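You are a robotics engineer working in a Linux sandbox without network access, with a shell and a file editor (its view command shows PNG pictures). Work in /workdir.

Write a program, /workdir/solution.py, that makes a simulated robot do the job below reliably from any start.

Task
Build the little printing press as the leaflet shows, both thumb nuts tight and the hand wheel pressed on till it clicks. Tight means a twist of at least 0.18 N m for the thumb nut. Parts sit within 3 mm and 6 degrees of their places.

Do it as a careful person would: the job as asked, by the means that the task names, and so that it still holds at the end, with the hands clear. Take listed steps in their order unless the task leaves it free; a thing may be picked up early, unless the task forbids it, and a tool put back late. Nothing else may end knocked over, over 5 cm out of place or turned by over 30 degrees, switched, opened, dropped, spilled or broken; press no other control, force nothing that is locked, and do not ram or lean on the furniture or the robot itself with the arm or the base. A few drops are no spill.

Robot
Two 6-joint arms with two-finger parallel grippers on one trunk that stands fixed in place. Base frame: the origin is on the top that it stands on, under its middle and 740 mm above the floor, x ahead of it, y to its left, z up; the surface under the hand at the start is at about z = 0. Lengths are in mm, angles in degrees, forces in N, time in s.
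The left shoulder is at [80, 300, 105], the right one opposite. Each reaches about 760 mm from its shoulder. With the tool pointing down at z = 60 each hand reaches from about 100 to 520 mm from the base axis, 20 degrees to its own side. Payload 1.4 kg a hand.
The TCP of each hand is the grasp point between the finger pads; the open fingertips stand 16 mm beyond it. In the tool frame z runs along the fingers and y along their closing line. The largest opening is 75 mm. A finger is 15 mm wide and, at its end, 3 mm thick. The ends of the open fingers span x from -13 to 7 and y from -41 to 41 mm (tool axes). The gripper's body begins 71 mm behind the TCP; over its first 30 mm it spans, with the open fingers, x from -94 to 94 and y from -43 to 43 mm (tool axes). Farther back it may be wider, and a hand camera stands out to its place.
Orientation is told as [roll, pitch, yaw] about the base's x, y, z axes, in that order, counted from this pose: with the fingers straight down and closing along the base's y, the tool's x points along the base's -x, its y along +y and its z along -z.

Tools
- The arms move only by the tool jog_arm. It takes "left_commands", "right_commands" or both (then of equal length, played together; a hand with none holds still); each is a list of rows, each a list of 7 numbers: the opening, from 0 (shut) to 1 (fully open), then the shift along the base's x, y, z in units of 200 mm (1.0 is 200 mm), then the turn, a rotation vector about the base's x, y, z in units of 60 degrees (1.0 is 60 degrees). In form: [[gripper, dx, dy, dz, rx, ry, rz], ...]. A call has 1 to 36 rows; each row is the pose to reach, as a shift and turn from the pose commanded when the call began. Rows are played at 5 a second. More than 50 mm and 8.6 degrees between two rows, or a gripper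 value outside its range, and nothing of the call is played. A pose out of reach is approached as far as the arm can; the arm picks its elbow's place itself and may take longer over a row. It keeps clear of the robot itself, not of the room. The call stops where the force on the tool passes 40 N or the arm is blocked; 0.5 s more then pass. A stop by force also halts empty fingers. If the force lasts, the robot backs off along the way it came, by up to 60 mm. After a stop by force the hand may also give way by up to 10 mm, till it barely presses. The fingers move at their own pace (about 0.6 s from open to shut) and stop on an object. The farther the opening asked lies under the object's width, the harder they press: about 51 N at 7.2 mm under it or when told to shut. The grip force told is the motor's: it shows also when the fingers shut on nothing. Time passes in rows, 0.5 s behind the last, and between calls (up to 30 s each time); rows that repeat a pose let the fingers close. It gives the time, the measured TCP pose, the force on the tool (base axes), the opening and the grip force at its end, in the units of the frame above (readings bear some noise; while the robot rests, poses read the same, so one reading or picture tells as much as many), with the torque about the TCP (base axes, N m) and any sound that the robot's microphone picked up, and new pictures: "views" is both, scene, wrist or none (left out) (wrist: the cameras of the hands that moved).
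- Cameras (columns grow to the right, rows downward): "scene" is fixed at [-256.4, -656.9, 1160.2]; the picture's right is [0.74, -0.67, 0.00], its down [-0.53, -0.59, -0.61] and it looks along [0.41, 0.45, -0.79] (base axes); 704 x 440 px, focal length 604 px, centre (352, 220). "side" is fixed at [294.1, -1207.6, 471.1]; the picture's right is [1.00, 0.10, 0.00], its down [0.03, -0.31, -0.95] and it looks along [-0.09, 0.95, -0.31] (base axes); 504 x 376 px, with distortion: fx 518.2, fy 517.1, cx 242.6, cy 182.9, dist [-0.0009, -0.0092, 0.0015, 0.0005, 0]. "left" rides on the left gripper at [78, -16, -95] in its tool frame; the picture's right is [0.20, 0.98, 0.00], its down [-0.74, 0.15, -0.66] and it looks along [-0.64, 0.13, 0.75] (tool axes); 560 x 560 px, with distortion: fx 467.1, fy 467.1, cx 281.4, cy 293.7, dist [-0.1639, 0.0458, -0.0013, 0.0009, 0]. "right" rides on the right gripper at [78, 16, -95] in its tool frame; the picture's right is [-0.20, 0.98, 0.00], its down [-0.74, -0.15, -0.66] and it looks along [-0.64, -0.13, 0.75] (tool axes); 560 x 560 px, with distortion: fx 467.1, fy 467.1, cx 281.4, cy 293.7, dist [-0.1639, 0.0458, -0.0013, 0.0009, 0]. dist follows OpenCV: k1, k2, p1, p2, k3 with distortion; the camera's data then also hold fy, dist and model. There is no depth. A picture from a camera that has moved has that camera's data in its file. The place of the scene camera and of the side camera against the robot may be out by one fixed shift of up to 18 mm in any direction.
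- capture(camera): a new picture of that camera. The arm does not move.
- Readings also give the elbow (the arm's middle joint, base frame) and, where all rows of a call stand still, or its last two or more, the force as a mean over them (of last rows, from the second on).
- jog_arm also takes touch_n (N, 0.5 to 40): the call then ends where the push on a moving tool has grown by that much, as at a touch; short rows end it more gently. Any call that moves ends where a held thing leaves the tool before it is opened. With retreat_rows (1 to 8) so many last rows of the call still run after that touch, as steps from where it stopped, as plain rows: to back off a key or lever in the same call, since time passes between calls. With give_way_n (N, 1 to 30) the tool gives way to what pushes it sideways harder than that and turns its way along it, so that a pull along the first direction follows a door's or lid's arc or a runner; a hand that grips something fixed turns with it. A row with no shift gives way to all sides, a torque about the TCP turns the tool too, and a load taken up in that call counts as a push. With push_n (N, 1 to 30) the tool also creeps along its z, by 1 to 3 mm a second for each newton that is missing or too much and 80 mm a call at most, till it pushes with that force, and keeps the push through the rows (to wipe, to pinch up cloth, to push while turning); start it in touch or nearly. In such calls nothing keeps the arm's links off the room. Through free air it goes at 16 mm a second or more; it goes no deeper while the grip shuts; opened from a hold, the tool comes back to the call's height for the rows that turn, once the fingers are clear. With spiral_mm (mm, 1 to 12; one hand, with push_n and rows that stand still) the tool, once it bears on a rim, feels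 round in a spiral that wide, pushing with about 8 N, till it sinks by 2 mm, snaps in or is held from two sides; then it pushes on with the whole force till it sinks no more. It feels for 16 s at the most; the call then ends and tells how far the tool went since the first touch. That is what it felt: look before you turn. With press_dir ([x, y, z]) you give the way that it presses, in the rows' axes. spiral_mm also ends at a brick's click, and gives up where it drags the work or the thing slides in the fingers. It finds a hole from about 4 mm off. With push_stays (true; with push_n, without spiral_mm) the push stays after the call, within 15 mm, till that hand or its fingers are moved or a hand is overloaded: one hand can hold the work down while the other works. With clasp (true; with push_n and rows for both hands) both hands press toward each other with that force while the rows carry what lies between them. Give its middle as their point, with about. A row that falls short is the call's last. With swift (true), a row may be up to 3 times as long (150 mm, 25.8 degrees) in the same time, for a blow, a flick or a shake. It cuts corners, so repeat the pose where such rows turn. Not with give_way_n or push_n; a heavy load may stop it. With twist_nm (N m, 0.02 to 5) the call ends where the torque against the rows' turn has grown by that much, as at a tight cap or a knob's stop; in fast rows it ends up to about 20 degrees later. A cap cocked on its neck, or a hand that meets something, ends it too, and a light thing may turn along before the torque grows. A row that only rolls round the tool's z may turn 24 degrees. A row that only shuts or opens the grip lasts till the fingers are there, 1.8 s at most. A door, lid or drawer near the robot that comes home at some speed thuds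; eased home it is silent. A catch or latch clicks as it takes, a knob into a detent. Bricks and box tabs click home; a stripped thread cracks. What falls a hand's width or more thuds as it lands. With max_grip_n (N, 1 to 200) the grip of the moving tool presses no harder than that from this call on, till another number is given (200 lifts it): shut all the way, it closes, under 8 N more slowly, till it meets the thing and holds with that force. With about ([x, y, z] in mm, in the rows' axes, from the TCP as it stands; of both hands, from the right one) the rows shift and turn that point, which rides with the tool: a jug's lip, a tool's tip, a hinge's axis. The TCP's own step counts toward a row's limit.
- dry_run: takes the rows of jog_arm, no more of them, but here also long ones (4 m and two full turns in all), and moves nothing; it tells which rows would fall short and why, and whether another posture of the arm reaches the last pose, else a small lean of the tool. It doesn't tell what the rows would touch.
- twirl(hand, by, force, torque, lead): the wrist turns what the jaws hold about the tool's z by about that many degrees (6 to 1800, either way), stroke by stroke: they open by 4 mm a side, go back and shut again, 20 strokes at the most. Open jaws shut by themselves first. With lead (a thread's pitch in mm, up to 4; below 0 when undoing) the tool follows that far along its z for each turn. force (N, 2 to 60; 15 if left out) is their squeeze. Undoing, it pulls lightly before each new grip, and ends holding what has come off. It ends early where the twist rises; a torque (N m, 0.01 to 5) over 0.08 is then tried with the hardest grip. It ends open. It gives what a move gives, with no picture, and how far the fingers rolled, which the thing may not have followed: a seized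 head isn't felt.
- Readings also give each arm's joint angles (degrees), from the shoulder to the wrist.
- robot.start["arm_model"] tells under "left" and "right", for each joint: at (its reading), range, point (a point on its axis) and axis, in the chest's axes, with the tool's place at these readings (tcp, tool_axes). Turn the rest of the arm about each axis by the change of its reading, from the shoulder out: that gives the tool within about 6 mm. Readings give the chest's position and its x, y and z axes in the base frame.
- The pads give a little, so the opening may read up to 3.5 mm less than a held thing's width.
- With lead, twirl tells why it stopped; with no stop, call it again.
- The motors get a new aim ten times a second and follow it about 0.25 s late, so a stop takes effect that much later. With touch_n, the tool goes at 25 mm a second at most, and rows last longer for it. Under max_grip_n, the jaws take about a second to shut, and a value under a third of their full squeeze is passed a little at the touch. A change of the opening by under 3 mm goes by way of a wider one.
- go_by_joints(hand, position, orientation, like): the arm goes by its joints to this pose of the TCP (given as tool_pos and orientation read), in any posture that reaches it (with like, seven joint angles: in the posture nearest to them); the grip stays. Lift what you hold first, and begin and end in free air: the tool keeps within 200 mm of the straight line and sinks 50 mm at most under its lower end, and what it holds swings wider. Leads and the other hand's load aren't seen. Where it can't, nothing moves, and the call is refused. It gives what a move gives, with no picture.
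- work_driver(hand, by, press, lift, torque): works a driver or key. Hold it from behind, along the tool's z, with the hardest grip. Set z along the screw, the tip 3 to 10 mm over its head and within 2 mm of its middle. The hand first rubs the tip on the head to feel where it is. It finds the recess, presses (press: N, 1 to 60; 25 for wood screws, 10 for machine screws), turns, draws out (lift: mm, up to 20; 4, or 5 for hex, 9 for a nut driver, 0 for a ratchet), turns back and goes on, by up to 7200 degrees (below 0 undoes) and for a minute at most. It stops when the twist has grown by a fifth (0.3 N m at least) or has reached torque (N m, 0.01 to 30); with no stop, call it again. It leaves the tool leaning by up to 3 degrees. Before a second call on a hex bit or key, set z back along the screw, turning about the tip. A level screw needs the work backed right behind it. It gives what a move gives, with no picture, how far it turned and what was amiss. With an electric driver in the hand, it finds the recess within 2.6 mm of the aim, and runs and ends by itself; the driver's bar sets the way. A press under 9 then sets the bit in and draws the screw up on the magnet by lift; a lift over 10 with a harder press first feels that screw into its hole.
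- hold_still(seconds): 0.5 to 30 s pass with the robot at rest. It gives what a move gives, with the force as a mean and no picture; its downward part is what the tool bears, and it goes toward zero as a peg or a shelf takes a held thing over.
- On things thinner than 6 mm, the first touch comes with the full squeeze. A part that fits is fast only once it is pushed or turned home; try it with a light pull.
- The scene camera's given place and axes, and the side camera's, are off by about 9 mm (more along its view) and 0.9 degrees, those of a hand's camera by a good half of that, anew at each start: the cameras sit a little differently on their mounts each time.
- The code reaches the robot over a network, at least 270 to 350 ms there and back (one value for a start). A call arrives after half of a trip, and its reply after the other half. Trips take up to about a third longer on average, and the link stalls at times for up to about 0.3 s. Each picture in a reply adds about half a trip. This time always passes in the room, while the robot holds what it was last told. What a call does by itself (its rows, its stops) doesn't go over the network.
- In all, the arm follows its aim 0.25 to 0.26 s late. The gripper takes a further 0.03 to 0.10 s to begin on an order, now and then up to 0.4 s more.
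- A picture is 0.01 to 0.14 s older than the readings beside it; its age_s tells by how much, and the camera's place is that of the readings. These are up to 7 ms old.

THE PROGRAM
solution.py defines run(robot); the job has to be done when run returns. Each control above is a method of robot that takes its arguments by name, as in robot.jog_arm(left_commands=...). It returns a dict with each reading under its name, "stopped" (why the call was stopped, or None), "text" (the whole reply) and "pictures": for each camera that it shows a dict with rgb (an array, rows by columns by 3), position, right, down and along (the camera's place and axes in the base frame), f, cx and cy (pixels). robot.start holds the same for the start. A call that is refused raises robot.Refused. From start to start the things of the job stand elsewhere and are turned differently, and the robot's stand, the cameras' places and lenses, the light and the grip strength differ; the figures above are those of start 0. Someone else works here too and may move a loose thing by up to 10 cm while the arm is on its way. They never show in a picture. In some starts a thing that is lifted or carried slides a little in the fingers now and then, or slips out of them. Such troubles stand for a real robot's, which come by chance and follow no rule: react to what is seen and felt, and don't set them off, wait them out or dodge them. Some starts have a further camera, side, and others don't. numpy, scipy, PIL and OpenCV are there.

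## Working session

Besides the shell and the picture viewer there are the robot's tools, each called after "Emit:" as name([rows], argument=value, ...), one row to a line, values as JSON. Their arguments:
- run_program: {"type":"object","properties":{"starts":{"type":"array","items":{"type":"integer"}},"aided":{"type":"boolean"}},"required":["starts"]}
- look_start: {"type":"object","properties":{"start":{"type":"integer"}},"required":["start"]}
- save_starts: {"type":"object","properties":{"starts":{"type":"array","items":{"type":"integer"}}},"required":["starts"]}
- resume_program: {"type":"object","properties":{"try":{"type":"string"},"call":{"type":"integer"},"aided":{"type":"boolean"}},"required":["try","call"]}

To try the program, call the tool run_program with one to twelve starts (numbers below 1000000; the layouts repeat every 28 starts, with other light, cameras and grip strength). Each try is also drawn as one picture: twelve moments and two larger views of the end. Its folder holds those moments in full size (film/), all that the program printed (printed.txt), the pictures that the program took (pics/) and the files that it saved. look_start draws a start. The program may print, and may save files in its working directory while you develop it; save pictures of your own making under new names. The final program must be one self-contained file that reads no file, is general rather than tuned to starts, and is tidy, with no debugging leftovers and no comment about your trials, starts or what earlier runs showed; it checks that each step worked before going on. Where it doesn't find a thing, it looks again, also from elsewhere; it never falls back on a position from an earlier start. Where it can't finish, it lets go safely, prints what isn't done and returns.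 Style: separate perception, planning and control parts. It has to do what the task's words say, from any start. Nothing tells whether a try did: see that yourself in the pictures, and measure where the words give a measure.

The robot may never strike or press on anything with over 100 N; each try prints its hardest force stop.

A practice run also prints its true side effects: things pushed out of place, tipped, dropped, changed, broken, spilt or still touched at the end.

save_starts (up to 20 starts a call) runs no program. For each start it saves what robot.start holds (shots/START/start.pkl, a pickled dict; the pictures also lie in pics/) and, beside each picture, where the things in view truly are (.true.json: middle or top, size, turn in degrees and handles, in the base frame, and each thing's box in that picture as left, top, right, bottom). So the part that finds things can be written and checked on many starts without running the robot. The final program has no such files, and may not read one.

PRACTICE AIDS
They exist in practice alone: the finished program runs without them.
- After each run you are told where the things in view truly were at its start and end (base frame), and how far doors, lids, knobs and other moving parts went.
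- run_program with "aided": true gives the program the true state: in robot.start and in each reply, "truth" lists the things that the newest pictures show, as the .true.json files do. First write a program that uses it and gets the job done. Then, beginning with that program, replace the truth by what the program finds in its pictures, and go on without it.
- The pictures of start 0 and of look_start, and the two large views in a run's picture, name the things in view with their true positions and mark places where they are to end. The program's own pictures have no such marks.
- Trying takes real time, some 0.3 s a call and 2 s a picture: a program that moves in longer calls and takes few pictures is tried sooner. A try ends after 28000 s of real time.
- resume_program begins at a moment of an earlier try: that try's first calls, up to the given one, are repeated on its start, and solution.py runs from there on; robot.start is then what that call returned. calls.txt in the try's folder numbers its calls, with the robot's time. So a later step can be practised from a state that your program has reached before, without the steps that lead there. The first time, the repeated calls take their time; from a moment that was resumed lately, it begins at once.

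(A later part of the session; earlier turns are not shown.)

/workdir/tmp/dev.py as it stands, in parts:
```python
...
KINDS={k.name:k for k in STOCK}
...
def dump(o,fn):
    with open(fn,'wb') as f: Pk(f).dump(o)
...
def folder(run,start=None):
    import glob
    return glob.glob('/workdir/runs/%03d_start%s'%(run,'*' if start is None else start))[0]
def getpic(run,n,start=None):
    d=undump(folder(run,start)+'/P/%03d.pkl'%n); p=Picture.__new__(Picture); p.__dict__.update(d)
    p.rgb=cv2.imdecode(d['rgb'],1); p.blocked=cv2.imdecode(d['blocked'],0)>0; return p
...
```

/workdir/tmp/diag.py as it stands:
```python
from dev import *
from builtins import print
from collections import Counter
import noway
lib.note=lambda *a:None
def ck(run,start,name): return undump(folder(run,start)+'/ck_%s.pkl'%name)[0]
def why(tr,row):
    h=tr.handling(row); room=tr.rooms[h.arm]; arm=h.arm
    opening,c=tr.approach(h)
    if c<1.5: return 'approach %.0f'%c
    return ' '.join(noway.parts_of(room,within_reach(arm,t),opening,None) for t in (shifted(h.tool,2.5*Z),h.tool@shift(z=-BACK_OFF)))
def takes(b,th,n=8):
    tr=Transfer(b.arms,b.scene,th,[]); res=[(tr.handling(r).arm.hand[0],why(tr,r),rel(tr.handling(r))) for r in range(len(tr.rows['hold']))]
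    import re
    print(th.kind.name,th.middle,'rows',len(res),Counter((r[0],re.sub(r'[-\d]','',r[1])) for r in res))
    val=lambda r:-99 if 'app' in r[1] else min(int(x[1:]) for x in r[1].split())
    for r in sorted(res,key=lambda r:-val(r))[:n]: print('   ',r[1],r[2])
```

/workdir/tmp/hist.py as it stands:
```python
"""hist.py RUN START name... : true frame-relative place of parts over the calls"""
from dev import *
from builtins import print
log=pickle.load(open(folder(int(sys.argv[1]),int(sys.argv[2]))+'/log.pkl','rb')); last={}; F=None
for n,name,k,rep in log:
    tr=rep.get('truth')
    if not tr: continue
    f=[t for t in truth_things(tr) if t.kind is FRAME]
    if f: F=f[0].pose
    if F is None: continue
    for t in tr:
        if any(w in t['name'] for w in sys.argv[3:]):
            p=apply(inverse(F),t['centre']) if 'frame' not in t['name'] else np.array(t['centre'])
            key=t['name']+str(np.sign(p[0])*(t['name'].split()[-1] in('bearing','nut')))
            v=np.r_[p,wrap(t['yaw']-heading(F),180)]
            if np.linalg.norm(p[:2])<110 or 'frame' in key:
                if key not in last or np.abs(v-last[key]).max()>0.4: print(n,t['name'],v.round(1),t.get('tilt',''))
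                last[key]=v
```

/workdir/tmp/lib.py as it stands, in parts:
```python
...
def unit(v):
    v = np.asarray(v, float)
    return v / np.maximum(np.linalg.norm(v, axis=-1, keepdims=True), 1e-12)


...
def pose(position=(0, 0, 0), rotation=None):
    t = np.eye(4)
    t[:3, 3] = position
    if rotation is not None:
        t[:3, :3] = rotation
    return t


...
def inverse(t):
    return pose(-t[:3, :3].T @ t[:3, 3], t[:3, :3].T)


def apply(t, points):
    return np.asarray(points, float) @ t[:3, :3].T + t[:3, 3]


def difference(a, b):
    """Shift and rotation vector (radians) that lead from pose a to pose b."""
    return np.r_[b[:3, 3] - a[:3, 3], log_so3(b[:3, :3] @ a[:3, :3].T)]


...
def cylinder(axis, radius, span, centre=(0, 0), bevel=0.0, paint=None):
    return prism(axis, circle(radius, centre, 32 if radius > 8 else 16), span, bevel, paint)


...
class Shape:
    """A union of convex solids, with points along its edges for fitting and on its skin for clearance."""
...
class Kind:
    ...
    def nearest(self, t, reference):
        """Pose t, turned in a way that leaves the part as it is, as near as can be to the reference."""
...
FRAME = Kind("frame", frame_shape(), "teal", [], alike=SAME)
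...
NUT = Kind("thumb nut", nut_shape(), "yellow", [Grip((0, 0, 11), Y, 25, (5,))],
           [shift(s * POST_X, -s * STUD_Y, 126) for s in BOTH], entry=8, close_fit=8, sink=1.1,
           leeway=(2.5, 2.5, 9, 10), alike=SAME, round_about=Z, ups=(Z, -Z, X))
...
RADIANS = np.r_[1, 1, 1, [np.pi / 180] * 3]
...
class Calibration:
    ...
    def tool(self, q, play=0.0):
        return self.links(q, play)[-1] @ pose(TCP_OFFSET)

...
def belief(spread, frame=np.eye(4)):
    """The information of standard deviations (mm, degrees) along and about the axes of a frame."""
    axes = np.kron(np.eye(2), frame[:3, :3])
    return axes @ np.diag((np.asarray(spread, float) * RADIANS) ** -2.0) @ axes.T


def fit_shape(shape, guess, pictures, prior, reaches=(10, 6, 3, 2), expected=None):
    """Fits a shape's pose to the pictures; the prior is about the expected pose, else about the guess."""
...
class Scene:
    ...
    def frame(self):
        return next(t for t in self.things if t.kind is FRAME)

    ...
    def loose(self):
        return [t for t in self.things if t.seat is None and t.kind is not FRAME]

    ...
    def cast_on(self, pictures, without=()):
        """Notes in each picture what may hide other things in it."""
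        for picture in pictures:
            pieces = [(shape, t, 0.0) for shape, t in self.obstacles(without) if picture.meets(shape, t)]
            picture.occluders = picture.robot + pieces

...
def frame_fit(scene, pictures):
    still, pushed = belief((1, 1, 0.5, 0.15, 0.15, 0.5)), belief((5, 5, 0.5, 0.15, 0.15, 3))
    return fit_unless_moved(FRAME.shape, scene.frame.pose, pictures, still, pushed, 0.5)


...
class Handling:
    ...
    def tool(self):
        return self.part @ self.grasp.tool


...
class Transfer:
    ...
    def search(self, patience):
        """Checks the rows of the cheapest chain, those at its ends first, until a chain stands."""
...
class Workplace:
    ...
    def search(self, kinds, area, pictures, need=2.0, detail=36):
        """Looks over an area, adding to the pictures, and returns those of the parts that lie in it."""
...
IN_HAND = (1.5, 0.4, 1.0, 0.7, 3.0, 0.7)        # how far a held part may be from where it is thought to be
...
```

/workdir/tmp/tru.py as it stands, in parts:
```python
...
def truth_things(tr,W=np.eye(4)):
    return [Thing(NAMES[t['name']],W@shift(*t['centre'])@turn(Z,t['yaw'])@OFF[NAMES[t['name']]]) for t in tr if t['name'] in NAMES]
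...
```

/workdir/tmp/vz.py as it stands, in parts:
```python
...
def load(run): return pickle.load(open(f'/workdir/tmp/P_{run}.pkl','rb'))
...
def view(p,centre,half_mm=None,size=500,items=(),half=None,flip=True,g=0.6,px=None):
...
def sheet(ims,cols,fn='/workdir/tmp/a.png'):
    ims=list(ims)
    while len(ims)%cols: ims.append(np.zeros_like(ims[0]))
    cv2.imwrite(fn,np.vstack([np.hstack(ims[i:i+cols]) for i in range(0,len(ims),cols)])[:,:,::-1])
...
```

```bash
cd /workdir/tmp; export OMP_NUM_THREADS=1; python3 hist.py 30 115 thumb 2>&1 | awk '$1>=900' | cut -c1-60 | sed 's/knurled\|thumb nut\|brass//g' | tr -s ' ' | head -150 | paste - - - 
```

```text
902 [ 46.6 -20.7 167. 63. ] 2	904 [ 47.2 -21.5 150. 64. ] 3	905 [ 48.2 -19.5 148. 64. ] 3
908 [ 47.6 -18.7 149. 64. ] 3	910 [ 44. -18.9 149. 64. ] 3	911 [ 45.2 -20.5 145. 65. ] 3
912 [ 45.4 -19.1 147. 64. ] 3	913 [ 45.8 -21.3 140. 65. ] 0	914 [ 50.2 -20.4 146. 65. ] 0
915 [ 51.6 -20.6 146. 65. ] 0	916 [ 51. -19.8 147. 65. ] 0	917 [ 51.6 -20.6 142. 65. ] 0
918 [ 48.8 -20.2 147. 65. ] 0	919 [ 48.8 -20.2 145. 65. ] 0	920 [ 46.6 -20.7 144. 65. ] 0
921 [ 47.4 -20.1 145. 65. ] 0	922 [ 42.2 -21.6 142. 65. ] 2	922 [-46. 19.9 134. -14. ] 0
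923 [ 48.8 -20.2 145. 65. ] 1	924 [ 50.2 -20.4 145. 65. ] 1	925 [ 50.2 -20.4 146. 65. ] 1
926 [ 49.4 -21. 145. 65. ] 1	927 [ 48.8 -20.2 142. 65. ] 2	928 [ 47.4 -20.1 145. 65. ] 1
929 [ 43.8 -20.3 142. 65. ] 3	929 [-46.6 20.7 134. -14. ] 0	930 [ 48.8 -20.2 144. 65. ] 2
931 [ 49.8 -18.2 145. 65. ] 2	932 [ 49. -18.8 142. 65. ] 2	933 [ 46.2 -18.5 148. 65. ] 2
934 [ 46.2 -18.5 149. 65. ] 2	936 [ 49.8 -18.2 148. 65. ] 3	937 [ 49.8 -18.2 145. 65. ] 3
938 [ 49.8 -18.2 144. 65. ] 3	939 [ 49.8 -18.2 146. 65. ] 3	940 [ 49. -18.8 142. 65. ] 2
941 [ 49.6 -19.6 145. 65. ] 3	942 [ 49. -18.8 142. 65. ] 2	943 [ 49. -18.8 146. 65. ] 3
944 [ 49.6 -19.6 142. 65. ] 2	945 [ 46.8 -19.3 146. 65. ] 3	946 [ 48.2 -19.5 144. 65. ] 3
947 [ 48.2 -19.5 146. 65. ] 2	948 [ 49. -18.8 146. 65. ] 2	949 [ 49. -18.8 145. 65. ] 3
950 [ 48.2 -19.5 142. 65. ] 2	951 [ 48.2 -19.5 147. 65. ] 3	952 [ 46.8 -19.3 150. 65. ] 3
954 [ 47. -17.9 148. 65. ] 3	955 [ 47.6 -18.7 146. 65. ] 3	956 [ 47.6 -18.7 142. 65. ] 3
957 [ 49. -18.8 144. 65. ] 3	958 [ 47.6 -18.7 146. 65. ] 3	959 [ 48.2 -19.5 142. 65. ] 3
960 [ 47.7 -17.3 147. 66. ] 3	961 [ 49.2 -17.4 146. 66. ] 3	962 [ 49.2 -17.4 145. 66. ] 3
963 [ 47.7 -17.3 142. 65. ] 3	964 [ 46.8 -19.3 146. 65. ] 3	965 [ 49. -18.8 145. 65. ] 3
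966 [ 48.2 -19.5 148. 65. ] 3	967 [ 48.2 -19.5 145. 65. ] 3	968 [ 48.2 -19.5 146. 65. ] 4
969 [ 48.2 -19.5 142. 65. ] 3	970 [ 47.6 -18.7 147. 66. ] 3	971 [ 47.6 -18.7 150. 66. ] 3
973 [ 47.6 -18.7 148. 66. ] 3	974 [ 47.6 -18.7 145. 66. ] 3	975 [ 47.6 -18.7 142. 66. ] 3
976 [ 49. -18.8 145. 66. ] 3	977 [ 48.2 -19.5 147. 66. ] 3	978 [ 49.6 -19.6 145. 65. ] 3
979 [ 48.8 -20.2 146. 65. ] 3	980 [ 48.8 -20.2 142. 65. ] 3	981 [ 46.2 -18.5 146. 66. ] 3
982 [ 47. -17.9 145. 66. ] 3	983 [ 48.4 -18. 146. 66. ] 3	984 [ 47.7 -17.3 146. 66. ] 3
985 [ 47.7 -17.3 143. 66. ] 3	986 [ 47. -17.9 142. 66. ] 2	987 [ 47. -17.9 145. 66. ] 3
988 [ 47. -17.9 146. 66. ] 3	989 [ 47.6 -18.7 146. 66. ] 3	990 [ 47.6 -18.7 142. 65. ] 2
991 [ 47.6 -18.7 147. 66. ] 3	992 [ 47.6 -18.7 150. 66. ] 3	994 [ 46. -19.9 148. 66. ] 3
995 [ 48.2 -19.5 146. 66. ] 3	996 [ 46.8 -19.3 147. 66. ] 3	997 [ 46.8 -19.3 145. 65. ] 3
998 [ 46.8 -19.3 142. 65. ] 3	999 [ 48.4 -18. 145. 66. ] 4	1001 [ 49.2 -17.4 145. 66. ] 4
1002 [ 50.6 -17.6 142. 66. ] 3	1003 [ 49.9 -16.8 145. 66. ] 3	1004 [ 49.2 -17.4 147. 66. ] 3
1005 [ 49.2 -17.4 146. 66. ] 3	1006 [ 49.8 -18.2 142. 66. ] 3	1007 [ 46.8 -19.3 146. 65. ] 3
1008 [ 46.8 -19.3 142. 65. ] 3	1009 [ 49. -18.8 147. 66. ] 3	1010 [ 49. -18.8 151. 66. ] 3
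1011 [ 49. -18.8 152. 66. ] 3	1012 [ 48.4 -18. 152. 66. ] 3	1016 [ 49. -18.8 171. 66. ] 3
1024 [ 48. -20.9 168. 51. ] 3	1026 [ 47.4 -20.1 151. 51. ] 3	1027 [ 48.8 -20.2 150. 51. ] 3
1029 [ 45.4 -19.1 149. 51. ] 3	1030 [ 44.8 -18.3 147. 51. ] 3	1031 [ 44.8 -18.3 148. 51. ] 3
1032 [ 46.2 -18.5 142. 51. ] 2	1033 [ 52. -17.8 147. 51. ] 3	1034 [ 52.6 -18.6 148. 51. ] 3
1035 [ 53.2 -19.4 142. 51. ] 3	1036 [ 48.8 -20.2 146. 51. ] 3	1037 [ 49. -18.8 145. 51. ] 3
1038 [ 49.6 -19.6 142. 51. ] 2	1039 [ 49. -18.8 144. 51. ] 3	1040 [ 48.2 -19.5 146. 51. ] 3
1041 [ 48.2 -19.5 142. 51. ] 2	1042 [ 48.4 -18. 145. 51. ] 3	1043 [ 48.2 -19.5 147. 51. ] 3
1044 [ 49. -18.8 146. 51. ] 3	1045 [ 49. -18.8 142. 51. ] 2	1046 [ 48.4 -18. 146. 51. ] 3
1047 [ 49. -18.8 142. 51. ] 2	1048 [ 49.8 -18.2 148. 51. ] 3	1049 [ 49. -18.8 150. 51. ] 3
1050 [ 48.4 -18. 151. 51. ] 3	1051 [ 49. -18.8 151. 51. ] 3	1054 [ 49. -18.8 146. 51. ] 3
1055 [ 48.8 -20.2 146. 51. ] 3	1056 [ 48.8 -20.2 142. 51. ] 2	1057 [ 48.8 -20.2 145. 51. ] 3
1058 [ 48.2 -19.5 145. 51. ] 3	1059 [ 48.2 -19.5 142. 51. ] 2	1060 [ 48.2 -19.5 146. 51. ] 3
1061 [ 49.6 -19.6 146. 51. ] 3	1062 [ 49.6 -19.6 142. 51. ] 2	1063 [ 48.2 -19.5 146. 51. ] 3
1064 [ 48.2 -19.5 142. 51. ] 2	1065 [ 49. -18.8 148. 51. ] 3	1066 [ 49. -18.8 151. 51. ] 3
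1068 [ 48.2 -19.5 146. 51. ] 3	1069 [ 48.2 -19.5 145. 51. ] 3	1070 [ 49. -18.8 142. 51. ] 2
1071 [ 49. -18.8 147. 51. ] 2	1072 [ 47.6 -18.7 144. 51. ] 3	1073 [ 47. -17.9 148. 51. ] 2
```

```bash
cd /workdir/tmp; export OMP_NUM_THREADS=1; cat > d7.py <<'E'
import re,sys,glob,numpy as np
# cumulative in-hand shift along the camera ray, and taps, per insertion
for f in sorted(glob.glob('/workdir/runs/029_*/dev.txt')+glob.glob('/workdir/runs/030_*/dev.txt')):
    cur=None
    for l in open(f):
        m=re.search(r'BEGIN (\w+)',l)
        if m: cur=m[1]; acc=np.zeros(3); taps=[]; hand='?'
        if not cur or not cur.startswith(sys.argv[1]): continue
        if ' closed ' in l and not taps: acc=np.zeros(3)
        m=re.search(r"plan \['(\w)",l)
        if m: hand=m[1]
        m=re.search(r'in hand \S+ \d+ \[(.*?)\]',l)
        if m and not taps: acc+=np.array(m[1].split(),float)[:3]
        m=re.search(r'tap \[.*?\] (\S+) (\S+) \[(.*?)\]',l)
        if m: taps.append((float(m[2]),np.array(m[3].split(),float)))
        if 'release' in l and taps:
            print(f.split('/')[-2][4:],cur,hand,'acc',acc.round(1),'ray %.1f'%(acc@[-.64,0,.75]),'n',len(taps),[t[0] for t in taps[:2]],taps[-1][0],taps[-1][1][:2]); taps=[]
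E
python3 d7.py thumb; cat > d8.py <<'E'
from diag import *
from vz import view,sheet,label
b=ck(30,115,'thumb0'); ims=[]
for n in (153,155,160):
    p=getpic(30,n,115); sh,t=p.held[-1]; T=p.tool@t
    fit=fit_shape(NUT.shape,T,[p],belief(IN_HAND,p.tool)); print(t[:3,3],fit.score,(inverse(p.tool)@fit.pose)[:3,3])
    ims+=[view(p,apply(T,NUT.middle),22,400,it) for it in ([],[(NUT.shape,T)],[(NUT.shape,fit.pose)])]
sheet(ims,3)
E
python3 d8.py
```

```text
start100 thumb0 l acc [-2.5  0.2  1.4] ray 2.7 n 3 [-3.9, -1.9] -2.1 [-1.2  0.1]
start100 thumb1 r acc [-0.5  0.   0.6] ray 0.8 n 3 [-0.6, -0.7] -2.3 [ 0.2 -0.5]
start101 thumb0 l acc [-1.6  0.4  2.1] ray 2.6 n 3 [-1.1, -1.0] -2.1 [0.2 0.6]
start101 thumb1 l acc [ 0.5  0.2 -1. ] ray -1.1 n 3 [0.8, -1.5] -2.2 [ 0.3 -0.7]
start103 thumb0 l acc [-1.8  0.   0.5] ray 1.5 n 3 [-0.7, -1.0] -2.2 [ 0.8 -0.3]
start103 thumb1 l acc [-0.8  0.   0.1] ray 0.6 n 3 [-0.4, -0.7] -2.2 [0.6 0.4]
start79 thumb0 l acc [-3.2 -0.1 -0.5] ray 1.7 n 3 [-0.4, -2.5] -1.4 [ 0.5 -0.4]
start79 thumb1 l acc [-1.3  0.2 -0.1] ray 0.8 n 3 [-0.5, -2.9] -2.1 [ 1.3 -0.1]
start82 thumb0 l acc [-1.4  0.  -0.2] ray 0.7 n 13 [0.3, 0.4] -2.5 [1.2 1. ]
start82 thumb1 l acc [-0.1  0.2 -0.7] ray -0.5 n 11 [-0.6, -0.6] -1.7 [0.2 0.7]
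start91 thumb0 r acc [-0.1  0.2  0.7] ray 0.6 n 6 [-0.6, -2.3] -1.7 [-0.   0.2]
start91 thumb1 r acc [-1.   0.1  0.5] ray 1.0 n 3 [-0.6, -0.4] -2.4 [ 1.4 -0.6]
start112 thumb0 r acc [-1.8  0.  -0.5] ray 0.8 n 10 [-0.5, -0.5] -1.8 [ 0.4 -1.6]
start112 thumb1 r acc [-1.8  0.1  0.8] ray 1.8 n 10 [-2.8, -0.9] -2.0 [-0.4 -0.8]
start113 thumb0 r acc [-3.1 -0.3 -0.9] ray 1.3 n 3 [-1.3, -1.1] -2.2 [-0.6 -0.5]
start113 thumb1 l acc [0.3 0.5 3.1] ray 2.1 n 3 [0.6, 0.7] -1.8 [-0.1  0.4]
start114 thumb0 l acc [-1.7  0.2  0. ] ray 1.1 n 5 [-2.5, -0.7] -1.8 [-0.6 -0.3]
start114 thumb1 l acc [-1.5  0.4  1.3] ray 1.9 n 5 [-2.5, -0.3] -1.8 [-0.9 -1.4]
start115 thumb0 r acc [-1.7 -0.1  1.2] ray 2.0 n 3 [-0.3, -0.5] -2.1 [ 0.7 -0.4]
start116 thumb0 r acc [-1.2 -0.6  2.4] ray 2.6 n 3 [0.2, -1.9] -1.6 [1.4 0.1]
start116 thumb1 l acc [-2.2  0.5  1. ] ray 2.2 n 3 [-0.8, -2.7] -1.8 [ 1.6 -0.8]
start118 thumb0 l acc [-2.1  0.2  0.3] ray 1.6 n 12 [-1.3, -1.1] -1.4 [-0.7 -0.5]
start118 thumb1 l acc [-2.1  0.1  1. ] ray 2.1 n 5 [-0.1, 0.0] -2.2 [-0.6 -0.6]
start120 thumb0 l acc [-1.8  0.2  1.5] ray 2.3 n 5 [-0.2, -0.7] -2.1 [0.3 0.7]
start120 thumb1 l acc [-1.8 -0.2 -0.7] ray 0.6 n 4 [-0.4, -0.8] -2.4 [0.6 0.1]
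start121 thumb0 l acc [-2.5 -0.1  0.3] ray 1.8 n 3 [0.3, 0.1] -1.7 [-0.1 -0. ]
start121 thumb1 l acc [-1.9 -0.3 -1.7] ray -0.1 n 3 [-0.2, -0.1] -2.0 [ 0.4 -0.5]
start123 thumb0 l acc [ 0.8 -0.1  0.3] ray -0.3 n 11 [0.2, -0.1] -2.4 [ 0.4 -0.5]
start123 thumb1 l acc [-2.3  0.1  0.6] ray 1.9 n 3 [0.5, 0.5] -2.2 [ 0.1 -0. ]
start128 thumb0 l acc [-1.9  0.   0.3] ray 1.4 n 5 [-0.5, -0.0] -2.4 [-1.2  0.3]
start128 thumb1 l acc [-0.6  0.   0.7] ray 0.9 n 13 [-0.9, 1.0] -1.5 [-1.6  0.4]
[ 2.91  0.   21.16] 0.7056694011568783 [ 2.41 -0.39 23.18]
[ 1.72 -0.3  24.08] 0.772999333823212 [ 1.51 -0.29 24.35]
[-0.12 -0.07 25.55] 0.7021952251967122 [-0.13 -0.07 25.56]
```

View /workdir/tmp/a.png

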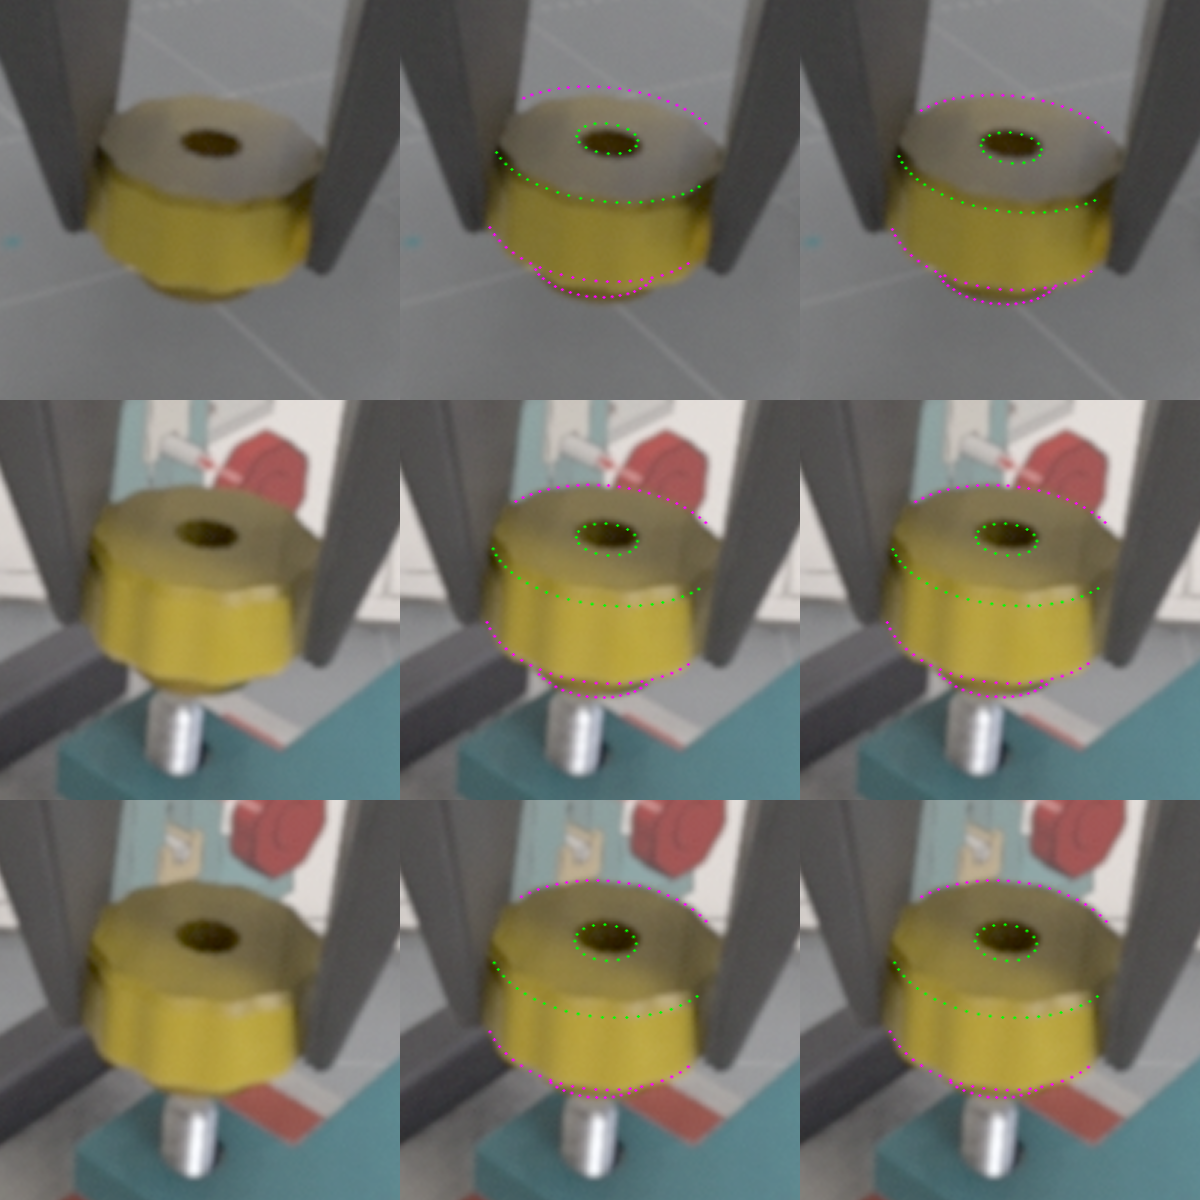

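```bash
cd /workdir/tmp; export OMP_NUM_THREADS=1; cat > d9.py <<'E'
from diag import *
import re,glob
cases=[]
for f in sorted(glob.glob('/workdir/runs/029_*/dev.txt')+glob.glob('/workdir/runs/030_*/dev.txt')):
    run,st=map(int,re.search(r'(\d+)_start(\d+)',f).groups()); cur=None; log=None; mine=[]
    for l in open(f):
        m=re.search(r'BEGIN (\w+)',l)
        if m: cur=m[1]; case=None
        if not cur: continue
        if ' closed ' in l: case=dict(run=run,st=st,name=cur,pics=[],taps=[])
        m=re.search(r'p(\d+) in hand',l)
        if m and case and not case['taps']: case['pics'].append(int(m[1]))
        m=re.search(r'\[(\d+) .* p(\d+) tap \[.*?\] (\S+) (\S+) \[(.*?)\]',l)
        if m and case and int(m[2])==case['pics'][-1]:
            if not case['taps']: mine.append(case)
            case['taps'].append((int(m[1]),np.array(m[5].split(),float),float(m[4])))
    if not mine: continue
    log={n:rep for n,_,_,rep in pickle.load(open(folder(run,st)+'/log.pkl','rb'))}
    b=ck(run,st,'stock'); F=None; Fs={}
    for n in sorted(log):
        f_=[t for t in truth_things(log[n].get('truth') or []) if t.kind is FRAME]
        if f_: F=f_[0].pose
        Fs[n]=F
    for c in mine:
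        kind=[k for k in STOCK if k.name.startswith(c['name'][:-1])][0]; errs=[]
        for n,off,h in c['taps']:
            ts=[t for t in truth_things(log[n].get('truth') or []) if t.kind is kind]
            ds=[apply(inverse(Fs[n]),t.middle)-apply(s,kind.middle) for t in ts for s in kind.seats]
            ds=[d for d in ds if abs(d@kind.way_out-kind.close_fit+3)<9 and np.linalg.norm(d-kind.way_out*(d@kind.way_out))<9 and (kind is not NUT or d[2]>4)]
            if ds: errs.append(ds[0]-off)
        if errs:
            c['err']=np.mean(errs,0); c['kind']=kind.name; c['F']=b.scene.frame.pose; cases.append(c)
pickle.dump(cases,open('cases.pkl','wb')); print(len(cases))
E
python3 d9.py; cat > d10.py <<'E'
from diag import *
cases=pickle.load(open('cases.pkl','rb')); kind=KINDS[sys.argv[1]]
def nut(r,r2=7.2): return Shape([cylinder(2, r, (5.6, 15.7), bevel=0.9, paint="yellow"), cylinder(2, r2, (0, 6), paint="yellow")], rim(2, 3.35, 15.7, 1) + rim(2, 3.35, 0, -1), step=1.0)
S=kind.shape
opts={'old':(S,IN_HAND,0),'anch':(S,IN_HAND,1),'anch.7':(S,(.7,.4,.7,.7,3,.7),1),'anch.4':(S,(.4,.4,.4,.7,3,.7),1),'anch.4/1':(S,(.4,.4,.4,.7,1,.7),1),'anch.2':(S,(.25,.4,.25,.7,2,.7),1)}
if kind is NUT: opts.update({'r12.5':(nut(12.5),IN_HAND,0),'r12.5a':(nut(12.5),IN_HAND,1),'r12.5a.4':(nut(12.5),(.4,.4,.4,.7,3,.7),1),'r12.35a':(nut(12.35),IN_HAND,1)})
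res={k:[] for k in opts}
for c in cases:
    if c['kind']!=kind.name: continue
    P=[getpic(c['run'],n,c['st']) for n in c['pics']]; out={}
    if not P[0].held[-1][0] is S: continue
    for k,(sh,sp,anch) in opts.items():
        t0=t=P[0].held[-1][1]
        for p in P:
            p.occluders=[o for o in p.robot if o[0] is not S]
            fit=fit_shape(sh,p.tool@t,[p],belief(sp,p.tool),expected=p.tool@(t0 if anch else t))
            t=inverse(p.tool)@kind.nearest(fit.pose,p.tool@t)
        out[k]=apply(inverse(c['F'])@p.tool@t,kind.middle)
    ray=c['F'][:3,:3].T@(apply(p.tool@t,kind.middle)-p.pose[:3,3]); ray=unit(ray-kind.way_out*(ray@kind.way_out)); side=np.cross(kind.way_out,ray)
    for k in opts:
        e=c['err']-(out[k]-out['old']); res[k].append((e@ray,e@side))
for k,v in res.items():
    v=np.array(v); print('%-9s'%k,len(v),'mean',v.mean(0).round(2),'sd',v.std(0).round(2),'rms %.2f max %.1f'%(np.sqrt((v**2).sum(1).mean()),np.linalg.norm(v,axis=1).max()))
E
python3 d10.py "thumb nut"
```

```text
147
old       32 mean [-0.84 -0.04] sd [0.67 0.67] rms 1.27 max 2.9
anch      32 mean [-0.55 -0.04] sd [0.68 0.66] rms 1.10 max 2.9
anch.7    32 mean [-0.24 -0.04] sd [0.71 0.66] rms 1.00 max 2.6
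anch.4    32 mean [ 0.01 -0.06] sd [0.81 0.65] rms 1.04 max 2.5
anch.4/1  32 mean [ 0.08 -0.05] sd [0.88 0.66] rms 1.10 max 2.5
anch.2    32 mean [ 0.12 -0.07] sd [0.89 0.66] rms 1.11 max 2.5
r12.5     32 mean [-0.39 -0.06] sd [0.68 0.67] rms 1.03 max 2.7
r12.5a    32 mean [-0.21 -0.06] sd [0.7  0.67] rms 0.99 max 2.6
r12.5a.4  32 mean [ 0.17 -0.09] sd [0.81 0.66] rms 1.06 max 2.5
r12.35a   32 mean [ 0.1  -0.09] sd [0.72 0.69] rms 1.01 max 2.6
```

```bash
cd /workdir/tmp; export OMP_NUM_THREADS=1; cat > d8.py <<'E'
from diag import *
from vz import view,sheet,label
b=ck(30,115,'thumb0'); ims=[]; th=[t for t in b.scene.loose() if t.kind is NUT][0]; th.lying=False
for n in (155,160):
    p=getpic(30,n,115); b.scene.cast_on([p]); fit=frame_fit(b.scene,[p]); print(fit.score,fit.support,difference(b.scene.frame.pose,fit.pose)/RADIANS, p.sighting is not None)
    print('cam in frame',apply(inverse(fit.pose),p.pose[:3,3]), 'nut', apply(inverse(fit.pose)@p.tool@p.held[-1][1],NUT.middle))
    ims+=[view(p,None,None,600,[(FRAME.shape,fit.pose)],half=280,px=(280,280)),view(p,apply(fit.pose,[46,-21,128]),22,600,[(FRAME.shape,fit.pose)])]
sheet(ims,2)
E
python3 d8.py; grep -n "p15[4-9] frame\|p16[0-9] frame" ../runs/030_start115/dev.txt
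```

```text
0.6654991494954775 178 [ 0.63 -0.18 -0.12 -0.03  0.06  0.19] True
cam in frame [146.94  54.88 229.84] nut [ 45.54 -19.72 147.68]
0.6565609972167972 203 [ 0.28  0.34 -0.05 -0.    0.04  0.4 ] True
cam in frame [142.61  50.68 243.03] nut [ 46.65 -20.79 149.27]
366:[903 293/4196s]  p154 frame 0.64 161 [ 0.4 -0.1 -0.1 -0.  -0.   0.1]
368:[909 294/4212s]  p155 frame 0.67 178 [ 0.6 -0.2 -0.1 -0.   0.1  0.2]
376:[935 296/4308s]  p156 frame 0.66 184 [ 0.3  0.4 -0.1 -0.   0.   0.4]
382:[953 299/4380s]  p157 frame 0.67 198 [0.3 0.4 0.  0.  0.  0.4]
388:[972 301/4456s]  p158 frame 0.67 198 [ 0.3  0.4 -0.1  0.   0.   0.4]
394:[993 304/4540s]  p159 frame 0.65 196 [ 0.3  0.4 -0.1 -0.   0.   0.4]
400:[1014 306/4618s]  p160 frame 0.66 203 [ 0.3  0.3 -0.  -0.   0.   0.4]
406:[1025 308/4666s]  p163 frame 0.65 176 [ 0.1 -0.1  0.5 -0.1  0.1  0.1]
408:[1028 309/4675s]  p164 frame 0.65 189 [ 0.1 -0.   0.7 -0.1 -0.   0.3]
416:[1053 311/4760s]  p165 frame 0.66 187 [ 0.1 -0.1  0.8 -0.1  0.   0.3]
422:[1067 313/4822s]  p166 frame 0.67 187 [ 0.2 -0.1  0.7 -0.1 -0.   0.3]
428:[1092 316/4919s]  p167 frame 0.65 185 [ 0.1 -0.1  0.6 -0.1 -0.   0.3]
```

View /workdir/tmp/a.png

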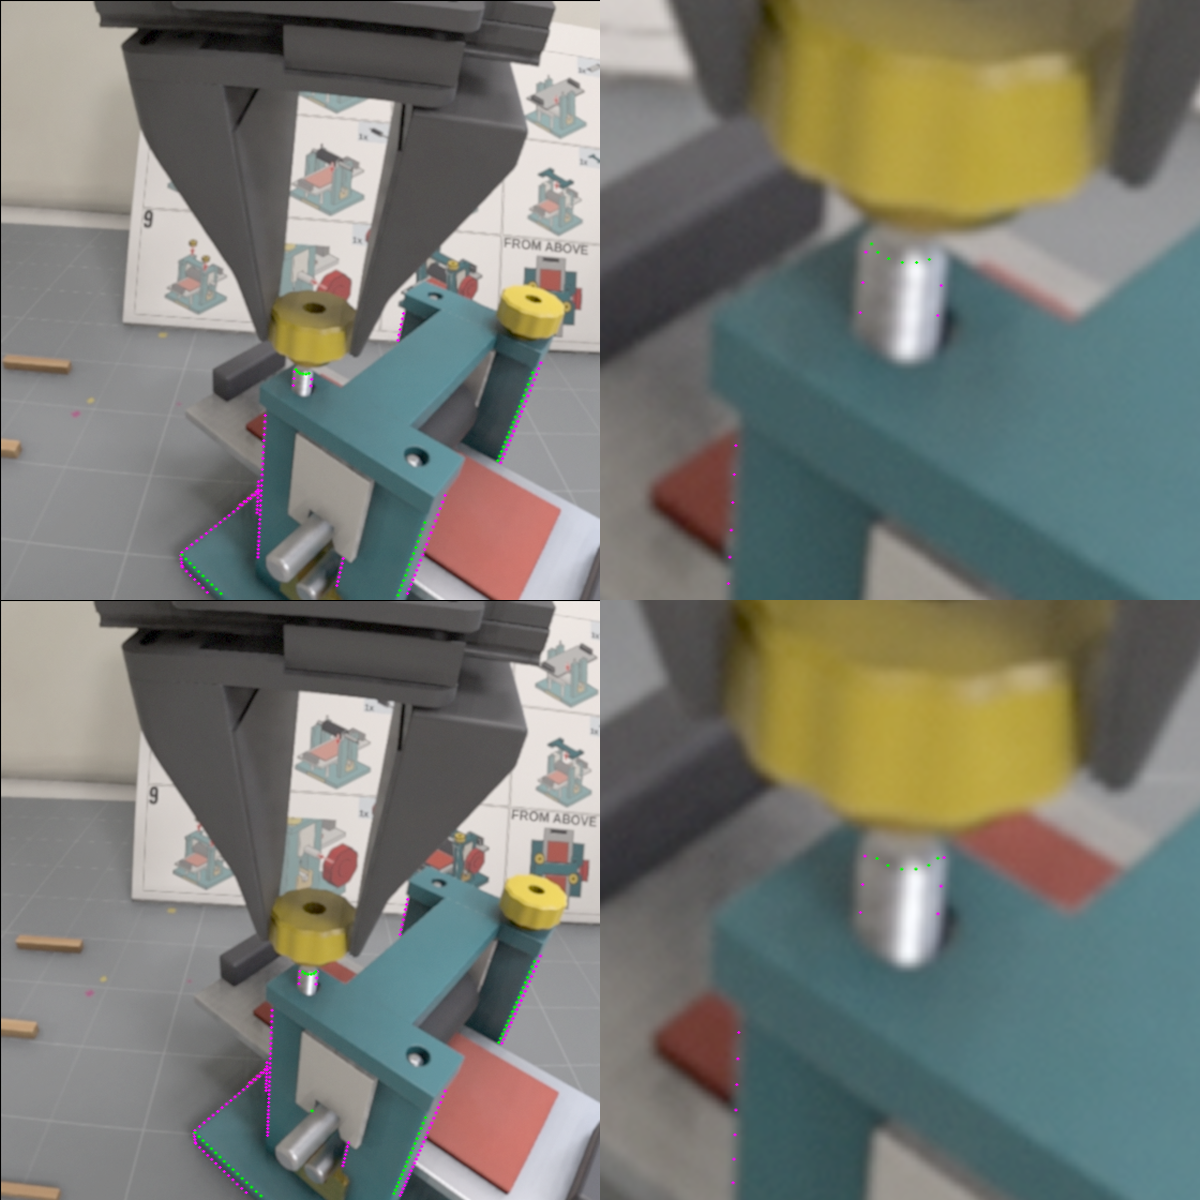

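```bash
cd /workdir/tmp; export OMP_NUM_THREADS=1; cat >> d10.py <<'E'
cs=[c for c in cases if c['kind']==kind.name]
if len(cs)==len(res['old']):
  for i,c in enumerate(cs):
    if np.linalg.norm(res['old'][i])>1.5: print(c['st'],c['name'],len(c['taps']),*[np.round(res[k][i],1) for k in res])
E
python3 d10.py "thumb nut" | tail -8; for k in "brass bearing" "white bearing" bridge "hand wheel"; do echo $k; python3 d10.py "$k" | cut -c1-150| head -12; done
```

```text
82 thumb0 6 [-2.7 -1.1] [-2.7 -1. ] [-2.4 -1. ] [-2.2 -1. ] [-2.3 -1.1] [-2.1 -1.1] [-2.  -1.2] [-2.3 -1.1] [-2.  -1.3] [-1.7 -1.3]
82 thumb1 6 [-1.3 -1. ] [-1.4 -1. ] [-1.4 -1. ] [-1.6 -1. ] [-1.5 -1. ] [-1.6 -0.9] [-1.1 -1. ] [-1.1 -1. ] [-1.4 -1. ] [-0.7 -1.2]
115 thumb1 6 [-1.8  0.2] [-0.7  0.2] [-0.1  0.1] [0.5 0.2] [0.5 0.1] [0.8 0.1] [-1.3  0.2] [-0.3  0.1] [0.7 0.1] [-0.   0.1]
116 thumb0 3 [-1.5  0.1] [-0.5  0.1] [0.1 0.1] [0.7 0.1] [0.7 0.1] [0.9 0.1] [-1.5  0.1] [-0.3  0.1] [0.7 0.1] [-0.3  0.1]
116 thumb1 3 [-1.7  0.4] [-1.2  0.4] [-0.6  0.4] [-0.2  0.4] [-0.3  0.4] [-0.   0.4] [-1.3  0.3] [-0.9  0.4] [-0.1  0.4] [-0.8  0.3]
120 thumb0 5 [-1.6 -0.2] [-1.  -0.2] [-0.6 -0.2] [-0.1 -0.2] [-0.1 -0.2] [ 0.1 -0.1] [-0.8 -0.2] [-0.5 -0.2] [ 0.1 -0.2] [-0.1 -0.2]
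128 thumb0 5 [-1.7  0.5] [-1.5  0.5] [-1.1  0.5] [-0.9  0.4] [-0.8  0.4] [-0.8  0.5] [-0.9  0.4] [-0.9  0.4] [-0.6  0.4] [-0.5  0.4]
128 thumb1 6 [-1.4 -2.4] [-1.1 -2.4] [-0.9 -2.4] [-0.7 -2.4] [-0.7 -2.4] [-0.6 -2.4] [-1.2 -2.4] [-0.9 -2.5] [-0.6 -2.5] [-0.8 -2.5]
brass bearing
old       38 mean [-0.04 -0.19] sd [0.47 0.52] rms 0.73 max 1.3
anch      38 mean [-0.12 -0.2 ] sd [0.51 0.52] rms 0.76 max 1.3
anch.7    38 mean [-0.17 -0.21] sd [0.56 0.52] rms 0.81 max 1.4
anch.4    38 mean [-0.39 -0.2 ] sd [0.8  0.53] rms 1.06 max 2.8
anch.4/1  38 mean [-0.32 -0.2 ] sd [0.72 0.53] rms 0.97 max 2.4
anch.2    38 mean [-0.5 -0.2] sd [0.88 0.54] rms 1.16 max 3.2
white bearing
old       38 mean [0.29 0.02] sd [0.58 0.53] rms 0.84 max 2.0
anch      38 mean [0.21 0.02] sd [0.59 0.53] rms 0.82 max 2.0
anch.7    38 mean [0.26 0.02] sd [0.57 0.53] rms 0.82 max 1.9
anch.4    38 mean [0.16 0.01] sd [0.79 0.53] rms 0.97 max 2.3
anch.4/1  38 mean [0.23 0.01] sd [0.65 0.53] rms 0.87 max 1.9
anch.2    38 mean [0.1 0. ] sd [0.7  0.53] rms 0.88 max 1.9
115 white0 1 [1.6 1.2] [1.6 1.2] [1.6 1.2] [1.5 1.2] [1.5 1.2] [1.5 1.2]
bridge
old       15 mean [ 0.19 -0.18] sd [0.39 0.68] rms 0.83 max 2.0
anch      15 mean [ 0.2  -0.16] sd [0.53 0.69] rms 0.91 max 2.4
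anch.7    15 mean [ 0.26 -0.17] sd [0.67 0.7 ] rms 1.01 max 3.0
anch.4    15 mean [ 0.24 -0.12] sd [0.69 0.73] rms 1.04 max 3.1
anch.4/1  15 mean [ 0.26 -0.11] sd [0.68 0.77] rms 1.06 max 3.2
anch.2    15 mean [ 0.29 -0.18] sd [0.72 0.7 ] rms 1.06 max 3.2
115 bridge0 4 [ 0. -2.] [ 1.3 -2. ] [ 2.2 -2.1] [ 2.4 -2. ] [ 2.4 -2.1] [ 2.5 -2.1]
hand wheel
old       8 mean [ 0.23 -0.73] sd [1.12 0.84] rms 1.60 max 2.5
anch      8 mean [ 0.2  -0.76] sd [0.87 0.87] rms 1.45 max 2.5
anch.7    8 mean [ 0.36 -0.78] sd [1.03 0.9 ] rms 1.62 max 2.4
anch.4    8 mean [ 0.46 -0.73] sd [1.37 0.97] rms 1.89 max 2.8
anch.4/1  8 mean [ 0.48 -0.71] sd [1.35 1.01] rms 1.88 max 2.9
anch.2    8 mean [ 0.48 -0.73] sd [1.42 1.13] rms 2.02 max 2.9
82 hand0 1 [-2.2 -1. ] [-1.  -1.2] [-0.5 -1.1] [ 0.3 -1. ] [ 0.2 -1. ] [ 0.6 -0.7]
118 hand0 4 [ 1.2 -2.2] [ 1.1 -2.2] [ 1.  -2.2] [ 0.8 -2.2] [ 0.6 -2.3] [ 0.7 -2.8]
123 hand0 2 [ 0.8 -1.4] [ 0.4 -1.5] [-0.2 -1.6] [-0.9 -1.7] [-0.9 -1.7] [-1.1 -1.8]
```

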